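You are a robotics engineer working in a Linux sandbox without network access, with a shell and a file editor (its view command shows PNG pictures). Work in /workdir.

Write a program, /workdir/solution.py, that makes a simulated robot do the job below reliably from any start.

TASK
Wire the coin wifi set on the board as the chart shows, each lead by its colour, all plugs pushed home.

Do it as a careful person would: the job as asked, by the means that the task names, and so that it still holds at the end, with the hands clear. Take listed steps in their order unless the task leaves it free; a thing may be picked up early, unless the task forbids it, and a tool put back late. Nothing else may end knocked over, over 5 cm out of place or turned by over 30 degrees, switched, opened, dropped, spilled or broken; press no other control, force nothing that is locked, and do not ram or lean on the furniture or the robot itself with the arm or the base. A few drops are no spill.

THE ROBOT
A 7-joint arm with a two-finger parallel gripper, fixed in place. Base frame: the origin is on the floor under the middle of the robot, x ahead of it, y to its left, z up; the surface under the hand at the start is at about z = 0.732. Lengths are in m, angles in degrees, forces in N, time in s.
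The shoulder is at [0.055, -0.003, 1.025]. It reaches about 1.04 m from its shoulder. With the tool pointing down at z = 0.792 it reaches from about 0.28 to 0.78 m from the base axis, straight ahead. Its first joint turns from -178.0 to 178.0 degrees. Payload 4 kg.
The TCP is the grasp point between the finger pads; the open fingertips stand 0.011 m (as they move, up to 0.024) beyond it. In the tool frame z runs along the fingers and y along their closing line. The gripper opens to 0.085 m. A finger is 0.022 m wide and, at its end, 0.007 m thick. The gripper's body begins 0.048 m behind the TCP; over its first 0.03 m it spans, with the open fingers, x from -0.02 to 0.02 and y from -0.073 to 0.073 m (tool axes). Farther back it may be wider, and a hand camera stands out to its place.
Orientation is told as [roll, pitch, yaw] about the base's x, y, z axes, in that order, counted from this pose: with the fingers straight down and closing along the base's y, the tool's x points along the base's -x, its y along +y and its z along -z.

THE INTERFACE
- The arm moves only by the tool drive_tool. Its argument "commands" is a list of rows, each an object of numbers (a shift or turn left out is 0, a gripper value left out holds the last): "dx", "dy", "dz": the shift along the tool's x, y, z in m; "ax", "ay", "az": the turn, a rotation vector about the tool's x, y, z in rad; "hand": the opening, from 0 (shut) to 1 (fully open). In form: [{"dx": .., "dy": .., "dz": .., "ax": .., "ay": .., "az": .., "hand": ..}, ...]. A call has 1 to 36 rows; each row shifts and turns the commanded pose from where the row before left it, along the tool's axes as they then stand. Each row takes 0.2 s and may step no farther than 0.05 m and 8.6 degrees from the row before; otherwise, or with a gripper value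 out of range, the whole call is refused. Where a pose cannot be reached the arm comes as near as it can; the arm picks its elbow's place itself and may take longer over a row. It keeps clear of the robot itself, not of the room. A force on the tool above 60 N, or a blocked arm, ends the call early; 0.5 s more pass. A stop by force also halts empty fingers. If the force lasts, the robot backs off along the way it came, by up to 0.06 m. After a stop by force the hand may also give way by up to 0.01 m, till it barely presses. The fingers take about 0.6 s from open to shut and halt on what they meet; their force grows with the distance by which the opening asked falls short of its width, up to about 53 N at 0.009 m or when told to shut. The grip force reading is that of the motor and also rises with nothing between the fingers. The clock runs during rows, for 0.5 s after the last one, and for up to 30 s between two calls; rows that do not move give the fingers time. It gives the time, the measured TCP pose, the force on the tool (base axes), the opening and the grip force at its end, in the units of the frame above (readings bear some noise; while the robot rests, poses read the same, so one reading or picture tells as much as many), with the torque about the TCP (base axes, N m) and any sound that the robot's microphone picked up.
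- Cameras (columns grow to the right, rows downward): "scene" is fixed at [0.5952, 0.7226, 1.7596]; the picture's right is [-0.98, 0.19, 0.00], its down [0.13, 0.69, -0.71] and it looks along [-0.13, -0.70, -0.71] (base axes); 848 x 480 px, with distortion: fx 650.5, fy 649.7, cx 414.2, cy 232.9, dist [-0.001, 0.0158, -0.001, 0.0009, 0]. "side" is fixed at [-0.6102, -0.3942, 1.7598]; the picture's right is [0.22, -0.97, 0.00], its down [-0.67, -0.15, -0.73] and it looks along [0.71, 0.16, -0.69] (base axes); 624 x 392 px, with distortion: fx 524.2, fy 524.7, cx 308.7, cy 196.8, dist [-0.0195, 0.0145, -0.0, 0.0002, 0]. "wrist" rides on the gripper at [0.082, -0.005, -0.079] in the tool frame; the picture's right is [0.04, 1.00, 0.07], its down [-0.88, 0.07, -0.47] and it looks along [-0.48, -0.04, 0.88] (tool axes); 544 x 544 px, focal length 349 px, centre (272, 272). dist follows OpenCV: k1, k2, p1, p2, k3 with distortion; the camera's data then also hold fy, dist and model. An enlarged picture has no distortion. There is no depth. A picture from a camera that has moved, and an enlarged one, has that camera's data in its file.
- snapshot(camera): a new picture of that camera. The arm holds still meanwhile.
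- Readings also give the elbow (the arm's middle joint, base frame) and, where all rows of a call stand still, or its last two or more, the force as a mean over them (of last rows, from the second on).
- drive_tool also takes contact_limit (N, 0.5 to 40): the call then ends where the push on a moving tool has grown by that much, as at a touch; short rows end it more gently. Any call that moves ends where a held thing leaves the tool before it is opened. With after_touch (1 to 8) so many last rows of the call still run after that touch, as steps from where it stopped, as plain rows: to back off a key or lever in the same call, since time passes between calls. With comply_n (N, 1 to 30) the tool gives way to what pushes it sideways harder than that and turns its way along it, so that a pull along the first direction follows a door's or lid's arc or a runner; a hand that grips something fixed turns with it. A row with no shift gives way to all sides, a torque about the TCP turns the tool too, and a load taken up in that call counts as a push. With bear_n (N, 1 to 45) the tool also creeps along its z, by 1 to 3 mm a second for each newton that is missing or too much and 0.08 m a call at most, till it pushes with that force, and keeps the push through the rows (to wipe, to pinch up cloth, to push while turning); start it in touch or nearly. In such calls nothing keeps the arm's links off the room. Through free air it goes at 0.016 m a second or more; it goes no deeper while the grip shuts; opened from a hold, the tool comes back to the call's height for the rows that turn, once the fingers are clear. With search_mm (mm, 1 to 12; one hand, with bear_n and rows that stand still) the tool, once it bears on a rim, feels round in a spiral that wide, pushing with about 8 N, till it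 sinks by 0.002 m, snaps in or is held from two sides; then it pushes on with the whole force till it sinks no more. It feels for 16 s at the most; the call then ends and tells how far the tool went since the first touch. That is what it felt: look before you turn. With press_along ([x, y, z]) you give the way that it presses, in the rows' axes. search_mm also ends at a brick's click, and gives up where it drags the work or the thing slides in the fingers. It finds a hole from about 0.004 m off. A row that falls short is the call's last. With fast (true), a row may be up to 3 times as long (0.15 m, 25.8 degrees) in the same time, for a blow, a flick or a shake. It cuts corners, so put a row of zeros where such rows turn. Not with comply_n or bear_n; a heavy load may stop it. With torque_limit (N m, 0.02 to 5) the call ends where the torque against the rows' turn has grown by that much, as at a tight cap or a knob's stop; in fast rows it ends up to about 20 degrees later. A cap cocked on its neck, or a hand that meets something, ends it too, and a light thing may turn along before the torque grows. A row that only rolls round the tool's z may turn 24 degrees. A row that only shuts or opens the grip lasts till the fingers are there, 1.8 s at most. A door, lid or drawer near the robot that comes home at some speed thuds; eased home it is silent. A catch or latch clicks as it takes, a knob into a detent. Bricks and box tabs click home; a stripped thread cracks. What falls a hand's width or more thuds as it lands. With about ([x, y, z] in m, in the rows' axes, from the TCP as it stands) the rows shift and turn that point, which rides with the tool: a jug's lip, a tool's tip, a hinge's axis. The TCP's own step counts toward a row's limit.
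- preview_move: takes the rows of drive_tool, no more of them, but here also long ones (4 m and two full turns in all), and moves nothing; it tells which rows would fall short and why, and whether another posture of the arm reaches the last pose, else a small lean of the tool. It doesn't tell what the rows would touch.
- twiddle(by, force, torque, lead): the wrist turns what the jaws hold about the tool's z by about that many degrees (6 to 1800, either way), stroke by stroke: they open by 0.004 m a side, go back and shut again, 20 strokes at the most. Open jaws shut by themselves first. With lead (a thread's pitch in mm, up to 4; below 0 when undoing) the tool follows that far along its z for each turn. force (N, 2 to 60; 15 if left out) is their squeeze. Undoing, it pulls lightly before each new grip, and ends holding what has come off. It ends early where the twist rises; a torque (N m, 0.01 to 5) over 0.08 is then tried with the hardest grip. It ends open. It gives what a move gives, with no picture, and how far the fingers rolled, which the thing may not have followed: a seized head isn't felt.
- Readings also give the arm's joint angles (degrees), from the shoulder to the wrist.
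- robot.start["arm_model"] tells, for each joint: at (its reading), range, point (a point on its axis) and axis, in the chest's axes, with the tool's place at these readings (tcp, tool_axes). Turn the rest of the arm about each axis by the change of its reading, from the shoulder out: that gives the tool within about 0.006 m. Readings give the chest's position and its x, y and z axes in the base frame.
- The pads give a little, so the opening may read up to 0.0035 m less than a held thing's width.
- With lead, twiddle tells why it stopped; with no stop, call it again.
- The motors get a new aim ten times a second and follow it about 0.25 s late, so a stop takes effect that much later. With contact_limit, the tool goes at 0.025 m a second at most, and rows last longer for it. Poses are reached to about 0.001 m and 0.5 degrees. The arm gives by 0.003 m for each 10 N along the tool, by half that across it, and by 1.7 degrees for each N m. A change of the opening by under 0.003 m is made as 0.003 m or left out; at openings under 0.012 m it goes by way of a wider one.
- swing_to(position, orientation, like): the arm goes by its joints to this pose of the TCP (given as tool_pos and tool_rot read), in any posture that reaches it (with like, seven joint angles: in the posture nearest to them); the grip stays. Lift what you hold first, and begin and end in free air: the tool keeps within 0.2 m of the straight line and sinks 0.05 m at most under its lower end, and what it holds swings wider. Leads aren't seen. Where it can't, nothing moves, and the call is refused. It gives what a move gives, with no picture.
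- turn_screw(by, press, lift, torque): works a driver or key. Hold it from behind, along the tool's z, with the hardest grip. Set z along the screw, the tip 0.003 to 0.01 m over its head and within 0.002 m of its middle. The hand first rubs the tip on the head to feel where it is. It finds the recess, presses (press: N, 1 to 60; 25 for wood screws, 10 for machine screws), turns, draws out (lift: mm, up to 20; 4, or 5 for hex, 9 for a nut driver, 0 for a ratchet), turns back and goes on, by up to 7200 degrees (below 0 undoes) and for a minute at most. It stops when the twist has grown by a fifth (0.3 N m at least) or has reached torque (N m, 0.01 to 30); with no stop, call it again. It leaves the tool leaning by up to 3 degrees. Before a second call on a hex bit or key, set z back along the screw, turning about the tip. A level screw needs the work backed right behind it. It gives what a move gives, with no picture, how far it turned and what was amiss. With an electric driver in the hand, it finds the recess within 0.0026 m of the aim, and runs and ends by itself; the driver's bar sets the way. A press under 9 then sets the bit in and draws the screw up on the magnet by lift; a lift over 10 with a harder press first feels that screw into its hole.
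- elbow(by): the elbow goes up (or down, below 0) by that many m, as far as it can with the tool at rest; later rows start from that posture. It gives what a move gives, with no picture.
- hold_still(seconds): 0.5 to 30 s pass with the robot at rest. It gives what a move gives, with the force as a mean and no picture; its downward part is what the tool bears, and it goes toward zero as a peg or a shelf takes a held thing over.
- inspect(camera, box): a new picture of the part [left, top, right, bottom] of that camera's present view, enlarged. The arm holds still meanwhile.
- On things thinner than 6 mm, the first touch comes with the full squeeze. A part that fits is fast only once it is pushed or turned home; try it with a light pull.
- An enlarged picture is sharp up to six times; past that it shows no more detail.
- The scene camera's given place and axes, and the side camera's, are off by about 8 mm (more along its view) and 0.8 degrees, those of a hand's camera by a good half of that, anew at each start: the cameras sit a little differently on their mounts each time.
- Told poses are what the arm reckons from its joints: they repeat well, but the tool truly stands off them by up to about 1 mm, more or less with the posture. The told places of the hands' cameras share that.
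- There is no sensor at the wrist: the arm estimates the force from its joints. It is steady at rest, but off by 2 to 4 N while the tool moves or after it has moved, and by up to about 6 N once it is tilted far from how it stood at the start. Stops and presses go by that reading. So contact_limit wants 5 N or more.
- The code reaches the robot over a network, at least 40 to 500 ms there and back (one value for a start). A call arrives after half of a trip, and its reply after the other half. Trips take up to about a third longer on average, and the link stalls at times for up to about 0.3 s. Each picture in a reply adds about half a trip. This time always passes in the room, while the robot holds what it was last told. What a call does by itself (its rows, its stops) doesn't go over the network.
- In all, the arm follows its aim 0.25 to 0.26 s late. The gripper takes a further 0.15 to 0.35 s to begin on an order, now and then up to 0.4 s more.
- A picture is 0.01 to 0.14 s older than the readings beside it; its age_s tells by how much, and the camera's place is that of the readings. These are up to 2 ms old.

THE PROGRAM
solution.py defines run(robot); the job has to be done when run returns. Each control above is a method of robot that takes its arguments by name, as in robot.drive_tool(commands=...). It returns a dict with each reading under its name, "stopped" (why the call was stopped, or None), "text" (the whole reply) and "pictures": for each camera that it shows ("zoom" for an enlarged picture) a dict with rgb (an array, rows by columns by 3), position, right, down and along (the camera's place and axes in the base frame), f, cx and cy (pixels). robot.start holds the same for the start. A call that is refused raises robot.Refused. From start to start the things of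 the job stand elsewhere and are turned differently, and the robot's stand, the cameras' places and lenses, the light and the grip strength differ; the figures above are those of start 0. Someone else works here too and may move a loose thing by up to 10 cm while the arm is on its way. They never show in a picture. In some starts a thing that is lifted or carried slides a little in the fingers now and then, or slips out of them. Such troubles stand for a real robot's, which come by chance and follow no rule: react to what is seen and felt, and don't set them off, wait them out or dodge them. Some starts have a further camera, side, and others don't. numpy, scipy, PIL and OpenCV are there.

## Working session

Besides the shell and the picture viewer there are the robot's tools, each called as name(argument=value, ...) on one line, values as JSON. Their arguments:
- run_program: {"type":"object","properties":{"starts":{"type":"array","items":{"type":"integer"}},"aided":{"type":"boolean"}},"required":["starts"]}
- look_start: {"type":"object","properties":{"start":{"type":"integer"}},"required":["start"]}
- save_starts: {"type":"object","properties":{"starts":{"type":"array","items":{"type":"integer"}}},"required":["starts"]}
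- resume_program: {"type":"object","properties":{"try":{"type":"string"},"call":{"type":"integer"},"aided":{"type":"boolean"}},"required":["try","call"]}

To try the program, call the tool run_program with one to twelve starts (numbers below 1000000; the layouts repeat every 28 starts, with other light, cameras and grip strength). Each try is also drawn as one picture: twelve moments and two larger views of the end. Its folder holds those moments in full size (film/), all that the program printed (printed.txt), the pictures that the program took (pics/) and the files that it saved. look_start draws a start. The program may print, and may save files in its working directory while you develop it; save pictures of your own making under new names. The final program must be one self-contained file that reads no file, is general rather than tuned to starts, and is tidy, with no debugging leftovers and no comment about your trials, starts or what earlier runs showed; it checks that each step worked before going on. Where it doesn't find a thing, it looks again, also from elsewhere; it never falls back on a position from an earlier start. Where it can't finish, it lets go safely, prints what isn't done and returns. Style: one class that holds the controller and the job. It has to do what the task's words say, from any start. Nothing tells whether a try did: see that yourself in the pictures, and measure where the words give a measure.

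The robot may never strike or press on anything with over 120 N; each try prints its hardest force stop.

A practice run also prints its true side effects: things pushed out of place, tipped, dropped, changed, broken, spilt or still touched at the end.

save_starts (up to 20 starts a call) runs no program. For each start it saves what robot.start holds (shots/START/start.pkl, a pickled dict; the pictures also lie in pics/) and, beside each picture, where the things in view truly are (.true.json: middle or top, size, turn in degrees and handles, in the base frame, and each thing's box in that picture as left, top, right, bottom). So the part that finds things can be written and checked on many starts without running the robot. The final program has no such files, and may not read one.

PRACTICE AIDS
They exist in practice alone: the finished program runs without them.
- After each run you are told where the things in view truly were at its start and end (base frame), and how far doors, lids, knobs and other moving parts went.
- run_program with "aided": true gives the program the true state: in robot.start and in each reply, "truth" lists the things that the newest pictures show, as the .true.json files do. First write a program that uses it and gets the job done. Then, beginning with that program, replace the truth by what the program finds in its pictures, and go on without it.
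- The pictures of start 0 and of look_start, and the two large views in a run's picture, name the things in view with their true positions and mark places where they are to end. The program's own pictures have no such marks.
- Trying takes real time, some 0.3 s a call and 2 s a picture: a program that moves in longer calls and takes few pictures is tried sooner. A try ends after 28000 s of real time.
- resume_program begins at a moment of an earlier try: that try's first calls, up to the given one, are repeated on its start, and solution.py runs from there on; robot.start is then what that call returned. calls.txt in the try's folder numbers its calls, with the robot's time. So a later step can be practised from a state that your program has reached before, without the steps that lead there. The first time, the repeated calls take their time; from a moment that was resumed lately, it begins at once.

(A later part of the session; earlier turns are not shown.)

```bash
cd /workdir && cat parts/p4_leads.py
```

```text
    # ------------------------------------------------------------------ finding leads

    @staticmethod
    def hand_boxes(width):
        """Boxes in the tool's frame that hold the fingers, the gripper, its cameras and the wrist."""
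        half = width / MM / 2
        boxes = [((-x, x), sorted((side * half, side * (half + y))), z) for side in (1, -1) for x, y, z in
                 ((11, 6.5, (13.5, 23.5)), (11, 13, (-12, 13.5)), (19, 24, (-30, -12)), (19, 42, (-48, -30)))]
        boxes += [((-20, 20), (-70, 70), (-78, -48)), ((-20, 20), (-60, 60), (-100, -78)), ((68, 112), (-23, 13), (-115, -75)),
                  ((-60, -33), (-20, 20), (-135, -85)), ((40, 80), (-46, 46), (-175, -125))]
        boxes += [((-x, x), (-y, y), (-310, -78)) for x, y in ((44, 17), (33, 33), (17, 44))]
        return np.array(boxes) * MM

    def board_boxes(self):
        """Boxes in the board's frame: the six devices, then the plate."""
        boxes = [((x - w * self.scale / 2, x + w * self.scale / 2), (-d * self.scale / 2, d * self.scale / 2),
                  (0, h * self.scale)) for x, w, d, h in DEVICES.values()]
        return np.array(boxes + [((-365, 395), (-72, 72), (0, 14))]) * MM

    def outline(self, view, boxes, origin, axes):
        mask = np.zeros(view.rgb.shape[:2], np.uint8)
        for box in boxes:
            corners = origin + np.array(list(itertools.product(*box))) @ axes.T
            if ((corners - view.eye) @ view.axes[:, 2]).min() > 0.01:
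                cv2.fillConvexPoly(mask, cv2.convexHull(self.project(view, corners).astype(np.int32)), 1)
        return mask > 0

    def local(self, points):
        return (points - self.origin) @ self.axes

    def paint(self, view):
        """Gives the view a layer for each lead: 200 on the lead, 100 off it, 0 where it could not be told."""
        rgb = cv2.GaussianBlur(view.rgb.astype(np.float32), (0, 0), 0.7)
        hue, saturation, value = cv2.split(cv2.cvtColor(rgb, cv2.COLOR_RGB2HSV))
        per_mm = MM * view.f / (view.eye[2] - self.origin[2])
        coarse = cv2.resize(view.rgb, None, fx=0.4 / per_mm, fy=0.4 / per_mm, interpolation=cv2.INTER_AREA)
        ground = cv2.resize(cv2.medianBlur(coarse, 19), rgb.shape[1::-1]).astype(np.float32)
        hand = self.outline(view, self.hand_boxes(view.width)[:9] + [-MM, MM], view.p, view.R)
        boxes = self.board_boxes() + [-1.5 * MM, 1.5 * MM]
        frames = [self.local(mouth)[:, None] + np.outer([13, 11.5, 0], [-MM, MM]) for mouth in self.sockets.values()]
        devices, controller, pale, plate = (self.outline(view, part, self.origin, self.axes) for part in (
            boxes[:6], boxes[2:3], frames + [boxes[0], boxes[4], boxes[5]], boxes[6:] + [-3 * MM, 3 * MM]))
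        plate &= ~devices & ~hand
        timber = np.percentile(rgb[plate], 70, axis=0) if plate.any() else np.zeros(3)
        glare = (value > 248) & (hue > 25) & (hue < 70) & (saturation > 0.12)

        def widen(image, size):
            return cv2.dilate(image, np.ones((int(size * per_mm) | 1,) * 2, np.uint8))

        def stands_out(fits, level, base, on_plate):
            lift = level - np.maximum(base, np.where(plate, on_plate, -20))
            peak = widen(lift * fits, 9)
            return fits & (peak > 40) & (lift > 0.42 * peak)

        masks, clear = {}, {colour: ~hand for colour in CHART}
        printed = np.histogram2d(*self.project(view, self.labels).T[::-1], [np.arange(n + 1) - 0.5 for n in hue.shape])[0]
        pale |= (widen(printed, 3.5) > 0) | (~devices & (ground.min(-1) > np.maximum(0.84 * ground.max(-1), 130)))
        clear["white"] &= ~pale
        clear["blue"] &= ~controller
        fits = clear["white"] & (saturation < 0.27) & (rgb[..., 0] > 1.1 * np.minimum(ground[..., 0], 215))
        masks["white"] = stands_out(fits, rgb.min(-1), ground.min(-1), timber.min())
        for colour, (low, high, vivid, mix) in HUES.items():
            fits = clear[colour] & ((hue - low) % 360 < high - low) & (saturation > vivid) & (saturation * value > 30) & ~glare
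            masks[colour] = stands_out(fits, rgb @ np.float32(mix), widen(ground @ np.float32(mix), 40 * (high < 90)), timber @ mix)
        gaps = [cv2.distanceTransform((~masks[colour]).astype(np.uint8), cv2.DIST_L2, 3) for colour in ("orange", "yellow")]
        glare &= (np.minimum(*gaps) < 7 * per_mm) & (np.abs(rgb - ground).max(-1) > 35)
        masks["orange"] |= glare & (gaps[0] < gaps[1])
        masks["yellow"] |= glare & (gaps[0] >= gaps[1])
        view.layers = {colour: (100 * masks[colour] + 100 * clear[colour]).astype(np.uint8) for colour in CHART}
        return view

    def join(self, tiles):
        """One painted view from several enlarged parts of the same sight."""
        view = Record(**vars(tiles[0]))
        size = int(1.6 * self.frame_size)
        view.f, view.centre, view.tiles = 1.6 * self.focal, np.full(2, size / 2), tiles
        warps = [np.c_[np.eye(2) * view.f / tile.f, view.centre - tile.centre * view.f / tile.f] for tile in tiles]
        view.layers = {colour: np.max([cv2.warpAffine(tile.layers.pop(colour), warp, (size, size))
                                       for tile, warp in zip(tiles, warps)], 0) for colour in CHART}
        return view

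    def shows(self, view, colour, points):
        """Whether the points have the lead's colour in a view, and whether they can be seen there."""
        values = self.sample(view.layers[colour], self.project(view, points))[0] * np.float32(0.01)
        return np.maximum(values - 1, 0), np.minimum(values, 1)

    def floor(self, points):
        """The height of the table, plate or device under these points."""
        flat, boxes = self.local(points)[..., None, :2], self.board_boxes()
        over = ((flat > boxes[:, :2, 0]) & (flat < boxes[:, :2, 1])).all(-1)
        return self.origin[2] + (over * boxes[:, 2, 1]).max(-1)

    def trace(self, views, colour):
        """Points in space that have the lead's colour in all views that show them."""
        found, loose = [np.zeros((0, 3))], self.anchor(colour) is None
        ceiling = ([-0.17, -0.1], [0.03, 0.09]) if loose else ([-0.28, -0.14, 0.07, 0.16], [0.035, 0.18, 0.18, 0.08])
        for view in views:
            stride = max(1, int(1.8 * MM * view.f / (view.eye[2] - self.origin[2])))
            pixels = np.argwhere(view.layers[colour][::stride, ::stride] > 150)[:, ::-1] * stride
            rays = self.rays(view, pixels)[:, None]
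            levels = self.origin[2] + np.arange(1.5 * MM, max(ceiling[1]), 2 * MM)[:, None]
            points = (view.eye + rays * (levels - view.eye[2]) / rays[..., 2:]).reshape(-1, 3)
            x, y, z = self.local(points).T
            points = points[(x > -0.41) & (x < 0.5) & (y > -0.42) & (y < 0.16) & (z < np.interp(y, *ceiling))]
            if len(points):
                hits, sights = np.sum([self.shows(other, colour, points) for other in views], 0)
                found.append(points[(hits > 1.5) & (hits > 0.8 * sights)])
        points = np.unique(np.round(np.vstack(found) / (1.5 * MM)), axis=0) * 1.5 * MM
        return points[points[:, 2] > self.floor(points)]

    def thin(self, points):
        """Fewer points of a lead, without the false ones that stand over its lying parts."""
        height = points[:, 2] - self.floor(points)
        lying = cKDTree(points[height < 0.003, :2]).query(points[:, :2])[0] < 0.002
        return np.unique(np.round(points[~lying | (height < 0.005) | (height > 0.035)] / 0.003), axis=0) * 0.003

    def plug_score(self, views, colour, kind, middles, axes):
        """How much the lead's colour looks like a plug's body with a cable behind it and nothing round it."""
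        width, thickness, _, _, _, tip = PLUGS[kind]
        inner, outer = 0.17 * (width + thickness), width / 2 + 3.2
        front = 14.5 + (tip if colour == "white" else 0)
        marks = np.array([(t, s, 0.09 if s else 0.02) for t in (-9, -4.5, 0, 4.5, 9) for s in (-inner, 0, inner)]
                         + [(t, 0, 0.1) for t in (-14, -18, -22, -26)]
                         + [(t, s, -0.06) for t in (-8, 0, 8) for s in (-outer, outer)]
                         + [(t, s, -0.06) for t in (-15, -21) for s in (-5, 5)]
                         + [(t, s, -0.07) for t in (front, front + 4) for s in (-inner, 0, inner)])
        total = weight = 0
        for view in views:
            across = unit(np.cross(axes, middles - view.eye))
            points = middles[..., None, :] + MM * (marks[:, :1] * axes[..., None, :] + marks[:, 1:2] * across[..., None, :])
            hits, sights = self.shows(view, colour, points)
            shown = sights.mean(-1) > 0.7
            total, weight = total + shown * (hits @ marks[:, 2]), weight + shown
        return total / np.maximum(weight, 2.2) / 1.4

    def spot_plugs(self, views, colour, kinds, points):
        """The loose plugs of a lead, the most plug-like first."""
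        points = points[points[:, 2] < self.floor(points) + 0.06]
        if len(points) == 0:
            return []
        bulk = cKDTree(points).query_ball_point(points, 5 * MM, return_length=True)
        directions = np.array([turn(Z, yaw) @ turn(Y, dip) @ X for dip in range(-40, 81, 20) for yaw in range(0, 360, 12)])
        random, plugs = np.random.default_rng(0), []
        while bulk.max() > 45 and len(plugs) < 14:
            seed = points[bulk.argmax()]
            bulk[np.linalg.norm(points - seed, axis=1) < 0.016] = 0
            for kind in kinds:
                axes = np.repeat(directions, 5, 0)
                middles = seed + axes * np.resize([-8, -4, 0, 4, 8], len(axes))[:, None] * MM
                for spread in (1.0, 0.7, 0.45, 0.3, 0.0):
                    aloft = middles[:, 2] - self.floor(middles) - 0.017 * abs(axes[:, 2])
                    score = self.plug_score(views, colour, kind, middles, axes) - 0.05 * abs(axes[:, 2])
                    score -= np.interp(aloft, (-0.02, 0, 0.006, 0.046), (0.8, 0, 0, 0.08))
                    best = np.repeat(np.argsort(-score)[:12], 25)
                    middles = middles[best] + random.normal(0, 2.2 * MM * spread, (len(best), 3))
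                    axes = unit(axes[best] + random.normal(0, 0.13 * spread, (len(best), 3)))
                plugs.append(Record(colour=colour, kind=kind, middle=middles.mean(0), axis=unit(axes.mean(0)), score=score.max()))
        plugs.sort(key=lambda plug: -plug.score)
        return [plug for i, plug in enumerate(plugs)
                if plug.score > 0.45 and all(np.linalg.norm(plug.middle - other.middle) > 0.02 for other in plugs[:i])]

    @staticmethod
    def plug_parts(kind):
        """Corner points of body, boot, cable and tip in a plug's frame: x to the tip, y along its width."""
        width, thickness, radius, tip_width, tip_thickness, tip = np.array(PLUGS[kind]) * MM
        angles = np.radians(np.arange(9, 360, 18))
        circle = np.c_[np.cos(angles), np.sin(angles)]

        def ring(x, w, t, r):
            return np.c_[np.full(len(circle), x), np.sign(circle) * [w / 2 - r, t / 2 - r] + r * circle]

        ease = 0.3 * MM if width == thickness else radius
        body = [ring(end * (BODY / 2 - ease * (1 - s)), width - 2 * ease * (1 - c), thickness - 2 * ease * (1 - c),
                     radius - ease * (1 - c)) for end in (1, -1) for s, c in ((0, 1), (0.707, 0.707), (1, 0))]
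        rounds = [ring(-BODY / 2 - x, d, d, d / 2) for x, d in ((0, 7.2 * MM), (BOOT, 5.3 * MM), (BOOT - MM, CABLE), (2 * BOOT, CABLE))]
        nose = [ring(BODY / 2 + x, tip_width, tip_thickness, tip_width / 2 if width == thickness else 0) for x in (0, tip)]
        return [np.vstack(part) for part in (body, rounds[:2], rounds[2:], nose)]

    def silhouette(self, view, plug):
        """Points along the outline of a plug's coloured parts in a view, with their outward directions."""
        parts = [plug.middle + self.scale * part @ plug.axes.T for part in self.shapes[plug.kind]]
        pixels = [self.project(view, part).astype(np.float32) for part in parts]
        hulls = [cv2.convexHull(part, returnPoints=False)[:, 0] for part in pixels]
        tip_hides = plug.colour == "white" or plug.axes[:, 0] @ (plug.middle - view.eye) < 0
        points, normals = [], []
        for k, others in ((0, [1, 2, 3] if tip_hides else [1, 2]), (1, [0, 2])):
            loop = parts[k][np.r_[hulls[k], hulls[k][0]]]
            edges = np.diff(loop, axis=0)
            outward = np.cross(edges, unit(loop[1:] - view.eye))
            lengths = np.r_[0, np.cumsum(np.linalg.norm(outward, axis=1))]
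            where = np.interp(np.arange(0, lengths[-1] - 1e-5, 0.8 * MM), lengths, np.arange(len(lengths)))
            index = where.astype(int)
            spots = loop[index] + (where - index)[:, None] * edges[index]
            shown, flat = np.ones(len(spots), bool), self.project(view, spots)[:, None]
            for corners in (pixels[j][hulls[j]] for j in others):
                sides, spokes = np.roll(corners, -1, 0) - corners, flat - corners
                shown &= (sides[:, 0] * spokes[..., 1] - sides[:, 1] * spokes[..., 0]).min(1) < 0
            points.append(spots[shown])
            normals.append(unit(outward[index[shown]]))
        return np.vstack(points), np.vstack(normals)

    def tint(self, view, colour):
        """An image that is high on the lead's colour, in light and in shade."""
        rgb = cv2.GaussianBlur(view.rgb.astype(np.float32), (0, 0), 1.2)
        rgb[self.outline(view, self.hand_boxes(view.width)[:9], view.p, view.R)] = np.nan
        if colour == "white":
            return np.log(rgb.min(-1) + 25) / 3
        return rgb @ np.float32(HUES[colour][3]) / (rgb.max(-1) + 40)

    def snap_outline(self, views, tints, plug, reaches, slack):
        """Moves a plug's model onto the edges in the pictures; slack tells how far each of its six values may go."""
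        plug, moved = Record(**vars(plug)), np.zeros(6)
        for reach in reaches:
            offsets, effects, gaps, strengths = np.arange(-reach - 0.3, reach + 0.31, 0.1), [], [], []
            for view, tint in zip(views, tints):
                points, normals = self.silhouette(view, plug)
                profile, inside = self.sample(tint, self.project(view, points[:, None] + MM * offsets[:, None] * normals[:, None]))
                shown = (inside & ~np.isnan(profile))[:, abs(offsets) < 0.55].all(1)
                points, normals = points[shown], normals[shown]
                fall = np.nan_to_num((profile[:, :-6] - profile[:, 6:]) * inside[:, 6:])[shown]
                best = (fall * (1 - 0.4 * (offsets[3:-3] / reach) ** 2)).argmax(1)
                arm, normals = (points - plug.middle) @ plug.axes / MM, normals @ plug.axes
                effects.append(np.c_[normals, np.cross(arm, normals)])
                gaps.append(offsets[3 + best])
                strengths.append(np.clip(fall[np.arange(len(best)), best] / 0.2, 0, 1))
            effect, gap, strength = np.vstack(effects), np.concatenate(gaps), np.concatenate(strengths)
            step = np.zeros(6)
            for _ in range(5):
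                weight = strength / (1 + ((gap - effect @ step) / (0.2 * reach)) ** 2)
                step = np.linalg.solve(effect.T * weight @ effect + np.diag(slack ** -2), effect.T @ (weight * gap) - moved / slack ** 2)
            moved += step
            plug.middle, plug.axes = plug.middle + plug.axes @ step[:3] * MM, plug.axes @ spin(step[3:])
        plug.axis, plug.fit = plug.axes[:, 0], np.sum(strength / (1 + ((gap - effect @ step) / 0.25) ** 2)) / max(len(gap), 12)
        return plug

    def fit_plug(self, views, guess, kinds):
        """The plug's exact pose and kind, from enlarged pictures."""
        tints, across = [self.tint(view, guess.colour) for view in views], unit(np.cross(Z, guess.axis))
        level, fits = np.stack([guess.axis, across, np.cross(guess.axis, across)], 1), []
        for kind in kinds:
            for roll in (0,) if kind in ROUND else (0, 30, 60, 90, -60, -30):
                plug = Record(colour=guess.colour, kind=kind, middle=guess.middle, axes=level @ turn(X, roll))
                fits.append(self.snap_outline(views, tints, plug, (4, 3, 2, 1.2, 0.8, 0.8), np.array([9, 9, 9, 0.3, 0.5, 0.5])))
        return max(fits, key=lambda plug: plug.fit + 0.03 * abs(plug.axes[2, 2]))

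    def laid_flat(self, plug):
        """A roughly placed plug as it most likely lies: on its broad side, and level if it is near to that."""
        plug, rest = Record(**vars(plug)), self.floor(plug.middle) + PLUGS[plug.kind][1] * MM * self.scale / 2
        if abs(plug.axis[2]) < 0.3 and plug.middle[2] < rest + 0.003:
            plug.axis = unit(plug.axis * [1, 1, 0])
        plug.middle = np.r_[plug.middle[:2], max(plug.middle[2], rest + 0.015 * abs(plug.axis[2]))]
        across = unit(np.cross(Z, plug.axis))
        plug.axes = np.stack([plug.axis, across, np.cross(plug.axis, across)], 1)
        return plug

    def survey(self, low, high, y):
        """Pictures of a stretch of the table from several sides, and the points of every lead in it."""
        stops = np.linspace(low - 0.15, high + 0.15, 3 + 2 * int((high - low) / 0.3))
        if abs(self.local(self.p)[0] - stops[-1]) < abs(self.local(self.p)[0] - stops[0]):
            stops = stops[::-1]
        views = []
        for k, stop in enumerate(stops):
            x = np.clip(stop, min(low + 0.12, (low + high) / 2), max(high - 0.12, (low + high) / 2))
            target = self.place(x, y, 0)
            eye = self.place(np.clip(stop, x - 0.15, x + 0.15), min(y + 0.15, 0.08) - 0.18 * (k % 2 == 0), 0.42)
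            self.look(target, eye, 0.7 * (heading(self.axes[:, 1]) - heading(target - self.shoulder)))
            views.append(self.join([self.paint(self.picture(self.place(x + side, y, 0), 0.38)) for side in (-0.12, 0.12)]))
        return views, {colour: self.trace(views, colour) for colour in CHART}

    def close_views(self, middle, axis):
        """Enlarged pictures, from three sides, of a plug or a stretch of cable."""
        across = unit(np.cross(Z, axis))
        along = np.cross(across, Z) * np.copysign(1, np.cross(across, Z) @ (self.place(0, -0.2, 0) - middle))
        across *= np.copysign(1, across @ (self.p - middle))
        views = []
        for side in (0.11 * across - 0.02 * along, 0.09 * along, -0.11 * across - 0.02 * along):
            self.look(middle, middle + side + 0.3 * Z)
            views.append(self.paint(self.picture(middle, 0.11)))
        return views

    def refresh(self, leads, views, middle):
        """Replaces the leads' points round a place by those that close views of it give."""
        for colour, points in leads.items():
            close = self.thin(self.trace(views, colour))
            leads[colour] = np.vstack([points[np.linalg.norm(points - middle, axis=1) > 0.04],
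                                       close[np.linalg.norm(close - middle, axis=1) <= 0.04]])

    def stands_in(self, views, colour, socket):
        """Whether the pictures show a plug of this colour standing home in the socket."""
        home = Record(colour=colour, kind=SOCKETS[socket][2], middle=self.sockets[socket] + BODY * self.scale / 2 * Z,
                      axes=np.stack([-Z, self.axes[:, 0], -self.axes[:, 1]], 1))
        gain, least = (3, 0.19) if colour == "white" else (1, 0.12)
        seen = self.snap_outline(views, [gain * self.tint(view, colour) for view in views], home, (3, 2, 1.2, 0.8, 0.8),
                                 np.array([2, 1, 1, 0.02, 0.02, 0.02]))
        self.debug("stands", socket, seen, home)
        return seen.fit > least and np.linalg.norm(seen.middle - home.middle) < 0.003
```

```bash
cd /workdir && cat parts/p5_plan.py
```

```text
    # ------------------------------------------------------------------ planning

    def relief(self, points, ends=(-0.415, 0.45)):
        """The height of everything rigid under these points; the ground behind and beside the board counts as taken."""
        x, y, _ = self.local(points).T
        beside = np.maximum(np.clip(3 * (y - 0.085), 0, 0.3), 0.11 * ((x < ends[0]) | (x > ends[1])))
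        height = np.maximum(self.floor(points), self.origin[2] + beside)
        for socket in self.seated:
            near = np.linalg.norm(points[:, :2] - self.sockets[socket][:2], axis=1) < 0.013
            height[near] = self.sockets[socket][2] + BODY + BOOT + 0.005
        return height

    def hand_points(self, opening):
        """Points on the surface of the fingers, and of the rest of the hand."""
        groups = [], []
        for box in self.hand_boxes(opening):
            finger = box[2, 1] > 0
            lines = [np.linspace(low, high, 2 + int((high - low) / (0.008 if finger else 0.02))) for low, high in box]
            grid = np.array(list(itertools.product(*lines)))
            groups[not finger].append(grid[(grid[..., None] == box).any((1, 2))])
        return [np.vstack(group) for group in groups]

    def clutter(self, p, R, opening, points, back=Z):
        """What it costs that the hand meets these points of leads on the last of its way to a pose."""
        boxes = np.vstack([self.hand_boxes(opening), [[(-0.011, 0.011), (-opening / 2, opening / 2), (-0.03, 0.0235)]]])
        boxes += np.outer([1.5, 0, 1.5], [-MM, MM])
        inside = np.zeros((len(points), len(boxes)), bool)
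        for rise in (0, 0.01, 0.025):
            local = ((points - p - rise * back) @ R)[:, None]
            inside |= ((local > boxes[..., 0]) & (local < boxes[..., 1])).all(-1)
        fingers = boxes[:, 2, 1] > 0
        return 4 * np.tanh(inside[:, fingers].any(1).sum() / 20) + min(1, inside[:, ~fingers].any(1).sum() / 200)

    def strain(self, p, R, roll, rest):
        """What a pose costs for nearness to the arm's limits and to rigid things; infinite if it is barred."""
        (joints, _), reach = self.postures(p, R)
        points = p + rest @ R.T
        room = (points[:, 2] - self.relief(points)).min()
        if not 0.255 < reach < 0.728 or joints[5] > 118 or room < 0.001:
            return np.inf
        excess = np.array([(0.32 - reach) / 0.05, (reach - 0.69) / 0.04, (joints[5] - 100) / 18, (0.016 - room) / 0.015,
                           (0.006 - room) / 0.004, (abs(roll) - 120) / 90])
        return (np.maximum(excess, 0) ** 2).sum()

    def rolls(self, p, R):
        roll = self.roll(p, R)[1]
        return [value for value in (roll, roll - 360 * np.sign(roll)) if abs(value) < 200]

    def above(self, p):
        return np.r_[p[:2], max(self.origin[2] + CLEAR, p[2] + 0.05)]

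    def repeat(self, p, R):
        """What it costs that grips like this one have failed."""
        return sum(0.5 + (np.abs(R - R0).max() < 0.2) for p0, R0 in self.tried if np.linalg.norm(p - p0) < 0.02)

    def girth(self, plug, line):
        """The size of a plug's body along a line across it."""
        sizes = np.array(PLUGS[plug.kind][:2]) * MM * self.scale
        return sizes[0] if plug.kind in ROUND else abs(line @ plug.axes[:, 1:]) @ sizes

    def settlings(self, plug, line):
        """The angles by which a plug may roll as the fingers shut on it along this line, the likeliest first."""
        if plug.kind in ROUND:
            return [0.0]
        skew = (heading(line @ plug.axes[:, 1:]) + 90) % 180 - 90
        past_edge, flat = abs(skew) - heading(PLUGS[plug.kind]), [skew, skew - np.copysign(90, skew)]
        return [0.0] + flat if abs(past_edge) < 12 else flat[::-1 if past_edge > 0 else 1] + [0.0]

    def holds(self, plug):
        """The ways to take a plug by the rear of its body, with the tool at a slant to it."""
        axis, level = plug.axis, unit(np.cross(Z, plug.axis))
        lines = [plug.axes[:, 1], plug.axes[:, 2]] + [turn(axis, angle) @ level for angle in range(-75, 91, 15)]
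        for k, line in enumerate(lines):
            square = abs(line @ plug.axes[:, 1:]).max()
            if abs(line[2]) > 0.7 or (k > 1 and square > (0.9 if plug.kind in ROUND else 0.98)):
                continue
            cost = 0.7 * (k > 1 and plug.kind not in ROUND) + line[2] ** 2
            for side, slant, way in itertools.product((1, -1), np.radians(np.arange(30, 76, 3)), (1, -1)):
                up = side * np.cross(axis, line)
                z, ahead = axis * np.cos(slant) - up * np.sin(slant), axis * np.sin(slant) + up * np.cos(slant)
                if z[2] < -0.45:
                    heel = plug.middle + axis * (BODY * self.scale / 2 - 0.003 - 0.022 * np.sin(slant))
                    heel -= up * (self.girth(plug, up) / 2 - MM)
                    R = np.stack([np.cross(way * line, z), way * line, z], 1)
                    yield Record(p=heel + 0.011 * ahead - 0.0235 * z, R=R, up=up, gap=self.girth(plug, line),
                                 settling=self.settlings(plug, line)[0], back=unit(Z - line * line[2]) if abs(axis[2]) < 0.6 else -z,
                                 cost=cost + ((np.degrees(slant) - 45) / 35) ** 2 + 0.6 * (R[:, 0] @ axis > 0))

    def swerves(self, plug, hold):
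        """The bearings, from the front, at which the hand can stand to the socket while the plug fits it."""
        if plug.kind in ROUND:
            return range(-50, 51, 25)
        broad = turn(plug.axis, hold.settling) @ plug.axes[:, 1]
        angle = -np.degrees(np.arctan2(broad @ hold.up, broad @ np.cross(plug.axis, hold.up)))
        return [value for value in (angle - 180, angle, angle + 180) if abs(value) <= 100]

    def seat(self, plug, hold, socket, swerve):
        """The tool's pose with the held plug home, the tool leaning back toward the robot and swerved about the socket."""
        up = -turn(Z, swerve) @ self.axes[:, 1]
        change = np.stack([-Z, up, np.cross(-Z, up)], 1) @ np.stack([plug.axis, hold.up, np.cross(plug.axis, hold.up)])
        return self.sockets[socket] + BODY * self.scale / 2 * Z + change @ (hold.p - plug.middle), change @ hold.R

    def anchor(self, colour):
        """The mouth of the socket that already holds one end of the lead."""
        return next((self.sockets[socket] for socket in CHART[colour] if socket in self.seated), None)

    def neighbours(self, plug, leads):
        """The points of leads round a plug, without those that the plug itself gives."""
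        kept = []
        for colour, points in leads.items():
            own, offsets = colour == plug.colour, points - plug.middle
            spine = np.linspace(-0.036 if own else -0.012, 0.024, 16)[:, None] * plug.axis
            apart = np.linalg.norm((offsets[:, None] - spine) * [1, 1, 0.3], axis=-1).min(1)
            least = 0.014 if own else PLUGS[plug.kind][0] * MM / 2 + (2 * MM if colour == "white" else -MM)
            reach = np.where(points[:, 2] > self.origin[2] + 0.02, 0.2, 0.05)
            kept.append(points[(apart > least) & (np.linalg.norm(offsets, axis=1) < reach)])
        return np.vstack(kept)

    def burden(self, plug, leads):
        """What it costs that other leads cross the cable close behind a plug, where they would ride on it."""
        others = np.vstack([points for colour, points in leads.items() if colour != plug.colour])
        own = leads[plug.colour][(leads[plug.colour] - plug.middle) @ plug.axis < -BODY / 2]
        crossed = own[cKDTree(others).query_ball_point(own, 0.008, return_length=True) > 8]
        return 2 * (1 - np.linalg.norm(crossed - plug.middle, axis=1).min(initial=0.09) / 0.09)

    def tail_places(self, colour, socket, swerve):
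        """Where the lead's other end can be laid, beside the hand's way to the socket; the better place first."""
        (x, y, _), reach, places = self.local(self.sockets[socket]), LENGTHS[colour] - 0.02, []
        onward = sum(self.local(self.sockets[other])[0] - x for other in CHART[colour])
        for side in (1, -1):
            angle = np.radians(max(35, (55 if reach < 0.25 else 45) + side * swerve))
            u, v = x + side * reach * np.sin(angle), max(-0.23, y - reach * np.cos(angle))
            cost = 0.4 * (side * onward < 0) + 10 * max(0, abs(u) - 0.35) + 20 * max(0, v + 0.12)
            places.append(Record(side=side, x=np.clip(u, -0.35, 0.35), y=min(v, -0.12), cost=cost))
        return sorted(places, key=lambda place: place.cost)

    def options(self, plug, socket, leads, holds=None):
        """All pairs of a hold and a seat that seem free and within reach, the best first."""
        near, anchor, mouth = self.neighbours(plug, leads), self.anchor(plug.colour), self.sockets[socket]
        others = np.vstack([points for colour, points in leads.items() if colour != plug.colour])
        others = others[(others[:, 2] > self.origin[2] + 0.02) & (np.linalg.norm(others - mouth, axis=1) < 0.16)]
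        rest, fingers, found = self.hand_points(0.025)[1], self.hand_points(0.0)[0], []
        for hold in sorted(holds or self.holds(plug), key=lambda hold: hold.cost):
            bound = min([7] + [option.cost for option in found]) + 1.5
            starts = [(self.strain(hold.p, hold.R, roll, rest), roll) for roll in self.rolls(hold.p, hold.R)]
            if hold.cost + starts[0][0] > bound:
                continue
            openings = []
            for margin, cost in ((0.009, 0.0), (0.005, 0.3)):
                spread = (hold.gap + margin) / 2 * Y
                tips = hold.p + np.vstack([fingers[fingers[:, 1] >= 0] + spread, fingers[fingers[:, 1] <= 0] - spread]) @ hold.R.T
                room = (tips[:, 2] - self.relief(tips, (-1, 1))).min()
                if room > -2.5 * MM:
                    cost += self.clutter(hold.p, hold.R, hold.gap + margin, near, hold.back) + max(0, -MM - room) / MM
                    openings.append((cost, hold.gap + margin, room))
            hold.clutter, hold.opening, hold.room = min(openings, default=(np.inf, 0, 0))
            for swerve in self.swerves(plug, hold):
                p, R = self.seat(plug, hold, socket, swerve)
                shared = hold.cost + hold.clutter + self.repeat(hold.p, hold.R) + (swerve / 100) ** 2
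                if anchor is None:
                    shared += self.tail_places(plug.colour, socket, swerve)[0].cost
                else:
                    shared += max(0, unit(R[:2, 2]) @ unit((mouth - anchor)[:2])) ** 2
                if shared > bound:
                    continue
                shared += 0.3 * self.clutter(p, R, hold.gap, others, -R[:, 2])
                for (start, roll0), roll1 in itertools.product(starts, self.rolls(p, R)):
                    cost = shared + start + self.strain(p, R, roll1, rest) + ((roll1 - roll0) / 260) ** 2
                    if cost < bound:
                        found.append(Record(plug=plug, socket=socket, leads=leads, hold=hold, p=p, R=R,
                                            rolls=(roll0, roll1), swerve=swerve, cost=cost))
        return sorted(found, key=lambda option: option.cost)

    def effort(self, plug, socket, leads):
        return min([8] + [option.cost for option in self.options(plug, socket, leads)])

    def eased(self, p, R, margin=0.05):
        """A pose in free air, with the tool leaned as far as needed for the wrist to be within reach."""
        outward = unit((p - self.shoulder) * [1, 1, 0])
        for _ in range(50):
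            (joints, _), reach = self.postures(p, R)
            if 0.26 + margin < reach < 0.735 - margin and joints[5] < 120 - 300 * margin:
                break
            R = turn(unit(np.cross(Z + (outward if reach <= 0.26 + margin else -outward), R[:, 2])), 2) @ R
        return p, R

    def first_ways(self, option, hover):
        """Stops that hang a lead clear of the others, lay its tail aside and bring the plug in low from the front."""
        hold, plug, (roll0, roll1) = option.hold, option.plug, option.rolls
        length, start = LENGTHS[plug.colour], self.local(plug.middle)[0]
        middle = np.clip(np.median(np.r_[self.local(option.leads[plug.colour])[:, 0], start]), start - length / 2, start + length / 2)
        hang = self.place(np.clip(middle, -0.3, 0.3), -0.18, min(length + 0.06, 0.39))
        entry = hover - 0.06 * self.axes[:, 1], option.R, roll1
        for tail in self.tail_places(plug.colour, option.socket, option.swerve):
            twist = 70 * tail.side + option.swerve
            lay = self.eased(self.place(tail.x - 0.07 * tail.side, tail.y - 0.02, min(length + 0.01, 0.39)),
                             turn(Z, -twist) @ self.upright(option.R))
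            for R in (turn(unit(np.cross(plug.axis, Z)), 15) @ hold.R, self.upright(hold.R, 0.6)) if tail.cost < 1.5 else ():
                yield [self.stop(*self.eased(hang, R), roll0), self.stop(*lay, roll1 - twist), entry]
        yield [self.stop(hover - 0.14 * self.axes[:, 1] + 0.04 * Z, self.upright(option.R, 0.5), roll1), entry]

    def second_ways(self, option, hover):
        """Stops that bring a lead's second plug round the front and down from above, so that the slack falls behind."""
        colour, mouth, roll = option.plug.colour, self.sockets[option.socket], option.rolls[1]
        span = self.anchor(colour) - mouth
        reach = LENGTHS[colour] - 0.07 - 0.02 * abs(option.swerve) / 90 - 0.01 * len(self.tried)
        rise = np.sqrt(np.clip(reach * abs(reach) - span @ span, 0.02 ** 2, 0.13 ** 2))
        front = self.place(self.local(mouth + 0.03 * unit(span))[0], -0.13, 0.06 + 0.4 * rise)
        for tilt in (turn(self.axes[:, 0], -28 + abs(option.swerve) / 9), np.eye(3)):
            over = hover + (tilt - np.eye(3)) @ (option.p - mouth) + rise * Z
            yield [self.stop(*self.eased(p, tilt @ option.R), roll) for p in (front, over)]

    def cleared(self, poses, points):
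        """The poses, kept within reach and lifted wherever these points of the tool would come near something rigid."""
        poses = [self.eased(p, R, 0.015) for p, R in poses]
        lifts = np.array([max(0, (self.relief(q) - q[:, 2]).max() + 0.005) for q in (p + points @ R.T for p, R in poses)])
        apart = abs(np.subtract.outer(np.arange(len(poses)), np.arange(len(poses))))
        return [(p + lift * Z, R) for (p, R), lift in zip(poses, (lifts - 0.012 * np.maximum(apart - 1, 0)).max(1))]

    def can_follow(self, p, R, roll, onward):
        """Whether the arm can come down to this pose from where it is, and go on through the others."""
        return self.reachable(self.route([self.here(), (self.above(p), R, roll)]) + [(p, R)] * 5 + onward)

    def choose(self, options):
        """The best option whose whole way the arm can follow."""
        for _ in range(min(8, len(options))):
            option = min(options, key=lambda option: option.cost)
            hold, plug, length = option.hold, option.plug, PLUGS[option.plug.kind][5] * MM
            tip = (plug.middle + (BODY / 2 + length) * self.scale * plug.axis - hold.p) @ hold.R
            points = np.vstack(self.hand_points(hold.gap + 0.006) + [tip + 0.008 * np.array([X, Y, -X, -Y]) @ option.R])
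            lift, hover = (hold.p + 0.03 * hold.back, hold.R, option.rolls[0]), option.p + (length + 0.008) * Z
            for stops in self.first_ways(option, hover) if self.anchor(plug.colour) is None else self.second_ways(option, hover):
                poses = self.route([lift] + stops + [(hover, option.R, option.rolls[1])], 0.02, 7)
                option.route = self.cleared([lift[:2]] + poses, points) + [(hover, option.R)]
                if self.can_follow(hold.p, hold.R, option.rolls[0], option.route + [(option.p - 0.004 * Z, option.R)]):
                    return option
            options = [other for other in options if other is not option]
            for other in options:
                other.cost += 0.6 * (np.abs(np.subtract(other.rolls, option.rolls)).max() < 35)
        return None

    def free_places(self, colour, socket, leads, plug):
        """Where the lead's loose plug would lie well to be taken to the socket; the best place first."""
        anchor, length, places, bend = self.anchor(colour), LENGTHS[colour], [], 0
        edgewise = bool(plug and plug.kind not in ROUND and abs(plug.axes[2, 1]) > abs(plug.axes[2, 2]))
        if plug and anchor is not None:
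            bend = np.clip((heading(plug.axis) - heading(plug.middle - anchor) + 180) % 360 - 180, -35, 35)
        for angle, yaw in itertools.product((-65, -45, -22, 0, 22, 45, 65), (0,) if anchor is None else (-70, -35, 0, 35, 70)):
            way = -turn(Z, angle) @ self.axes[:, 1]
            if anchor is None:
                middle = self.place(0.7 * self.local(self.sockets[socket])[0] + angle / 400, -0.13, 0) + 0.07 * way
            else:
                x, y, z = self.local(anchor)
                middle = self.place(x, y, 0) + way * min(length - 0.03 - z - (yaw / 400) ** 2, (0.21 + y) / np.cos(np.radians(angle)))
            place = self.laid_flat(Record(colour=colour, kind=SOCKETS[socket][2], middle=middle, axis=turn(Z, yaw) @ way))
            x, y, _ = self.local(middle)
            place.cost = 20 * max(0, y + 0.14) + 40 * max(0, abs(x) - 0.33) + ((yaw - bend) / (250 * length)) ** 2
            place.cost += sum(np.linalg.norm(middle - spot) < 0.04 for spot in self.shunned)
            place.cost += 0 if anchor is None else 3 * (length - np.linalg.norm(middle - anchor)) + np.linalg.norm(middle - self.sockets[socket])
            places.append(place)
        weighed, others = [], {**leads, colour: np.zeros((0, 3))}
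        for place in sorted(places, key=lambda place: place.cost)[:24]:
            if sum(other.cost < place.cost + 0.5 for other in weighed) < 3:
                place.cost += self.effort(place, socket, others) / (1 + edgewise)
                if edgewise:
                    place.axes, place.middle = place.axes @ turn(X, 90), place.middle + 2 * MM * Z
                    place.cost += self.effort(place, socket, others) / 2
                weighed.append(place)
        return sorted(weighed, key=lambda place: place.cost)

    def stretches(self, colour, plug, own):
        """Places to take a lead by: near its loose plug if that is known, else far from its fixed end."""
        anchor, tree = self.anchor(colour), cKDTree(own)
        if plug:
            axis = unit(plug.axis * [1, 1, 0])
            yield Record(middle=plug.middle, axis=axis, span=0, cost=0.3, size=self.girth(plug, np.cross(Z, axis)))
            yield Record(middle=plug.middle - 0.026 * plug.axis, axis=axis, span=0.026, cost=0.2, size=0.005)
        for seed in own[np.unique(np.round(own / 0.012), axis=0, return_index=True)[1]]:
            middle = own[tree.query_ball_point(seed, 0.008)].mean(0)
            stretch = own[tree.query_ball_point(middle, 0.016), :2] - middle[:2]
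            spread, directions = np.linalg.eigh(stretch.T @ stretch / len(stretch))
            onward = plug.middle - middle if plug else middle - (np.median(own, 0) if anchor is None else anchor)
            span = np.linalg.norm(onward)
            if spread[0] < 0.003 ** 2 and spread[1] > 0.006 ** 2 and 0.03 < span < LENGTHS[colour]:
                yield Record(middle=middle, axis=np.r_[directions[:, 1], 0] * np.copysign(1, directions[:, 1] @ onward[:2]), size=CABLE,
                             span=span, cost=abs(span - 0.035) / 0.03 if plug else (LENGTHS[colour] - span) / 0.05)

    def pinches(self, colour, plug, leads):
        """Ways to take a lead from above in order to shift it, the best first."""
        found = []
        for part in sorted(self.stretches(colour, plug, leads[colour]), key=lambda part: part.cost)[:30]:
            opening = part.size + 0.011
            fingers, rest = self.hand_points(opening)
            near = self.neighbours(Record(colour=colour, kind="jack", middle=part.middle, axis=part.axis), leads)
            for way, (lean, tilt) in itertools.product((1, -1), ((0, 0), (-25, 0), (25, 0), (0, -20), (0, 20))):
                line = way * turn(part.axis, tilt) @ np.cross(Z, part.axis)
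                z = turn(line, lean) @ turn(part.axis, tilt) @ -Z
                p, R = part.middle - 0.012 * z, np.stack([np.cross(line, z), line, z], 1)
                tips = p + fingers @ R.T
                lift = max(0, (self.relief(tips) - tips[:, 2]).max())
                if lift < 0.0125:
                    p, roll = p + lift * Z, self.roll(p, R)[1]
                    cost = part.cost + abs(lean + tilt) / 40 + self.strain(p, R, roll, rest) + self.clutter(p, R, opening, near)
                    found.append(Record(cost=cost + (roll / 200) ** 2 + self.repeat(p, R), part=part, p=p, R=R, roll=roll, opening=opening))
        return sorted((pinch for pinch in found if np.isfinite(pinch.cost)), key=lambda pinch: pinch.cost)

    def shift_way(self, pinch, goal, anchor, known):
        """Poses that lay a pinched lead so that its loose plug comes near the goal."""
        part = pinch.part
        end = goal.middle - goal.axis * (min(part.span, 0.06) if known else 0.03)
        if anchor is not None:
            reach = LENGTHS[goal.colour] - 0.03 - part.span if known else part.span + 0.02
            end += unit((end - anchor) * [1, 1, 0]) * min(0.015, max(reach, 0.07) - np.linalg.norm((end - anchor)[:2]))
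        yaw = (heading(goal.axis) - heading(part.axis) + 180) % 360 - 180
        drift = heading(pinch.p - self.shoulder) - heading(end - self.shoulder)
        roll = np.clip(pinch.roll + drift + np.clip(yaw, -100, 100), -140, 140)
        R = turn(Z, roll - drift - pinch.roll) @ self.upright(pinch.R)
        _, y, z = self.local(pinch.p)
        level = self.origin[2] + max(0.2 if anchor is None else 0.16 if y > -0.075 else 0.08, z + 0.02)
        stops = [(np.r_[pinch.p[:2], level], pinch.R, pinch.roll)]
        stops += [(np.r_[end[:2], min(level, self.origin[2] + height)], R, roll) for height in (0.11, 0.033)]
        return self.cleared([stops[0][:2]] + self.route(stops, 0.02, 7), np.vstack(self.hand_points(0.025)))
```

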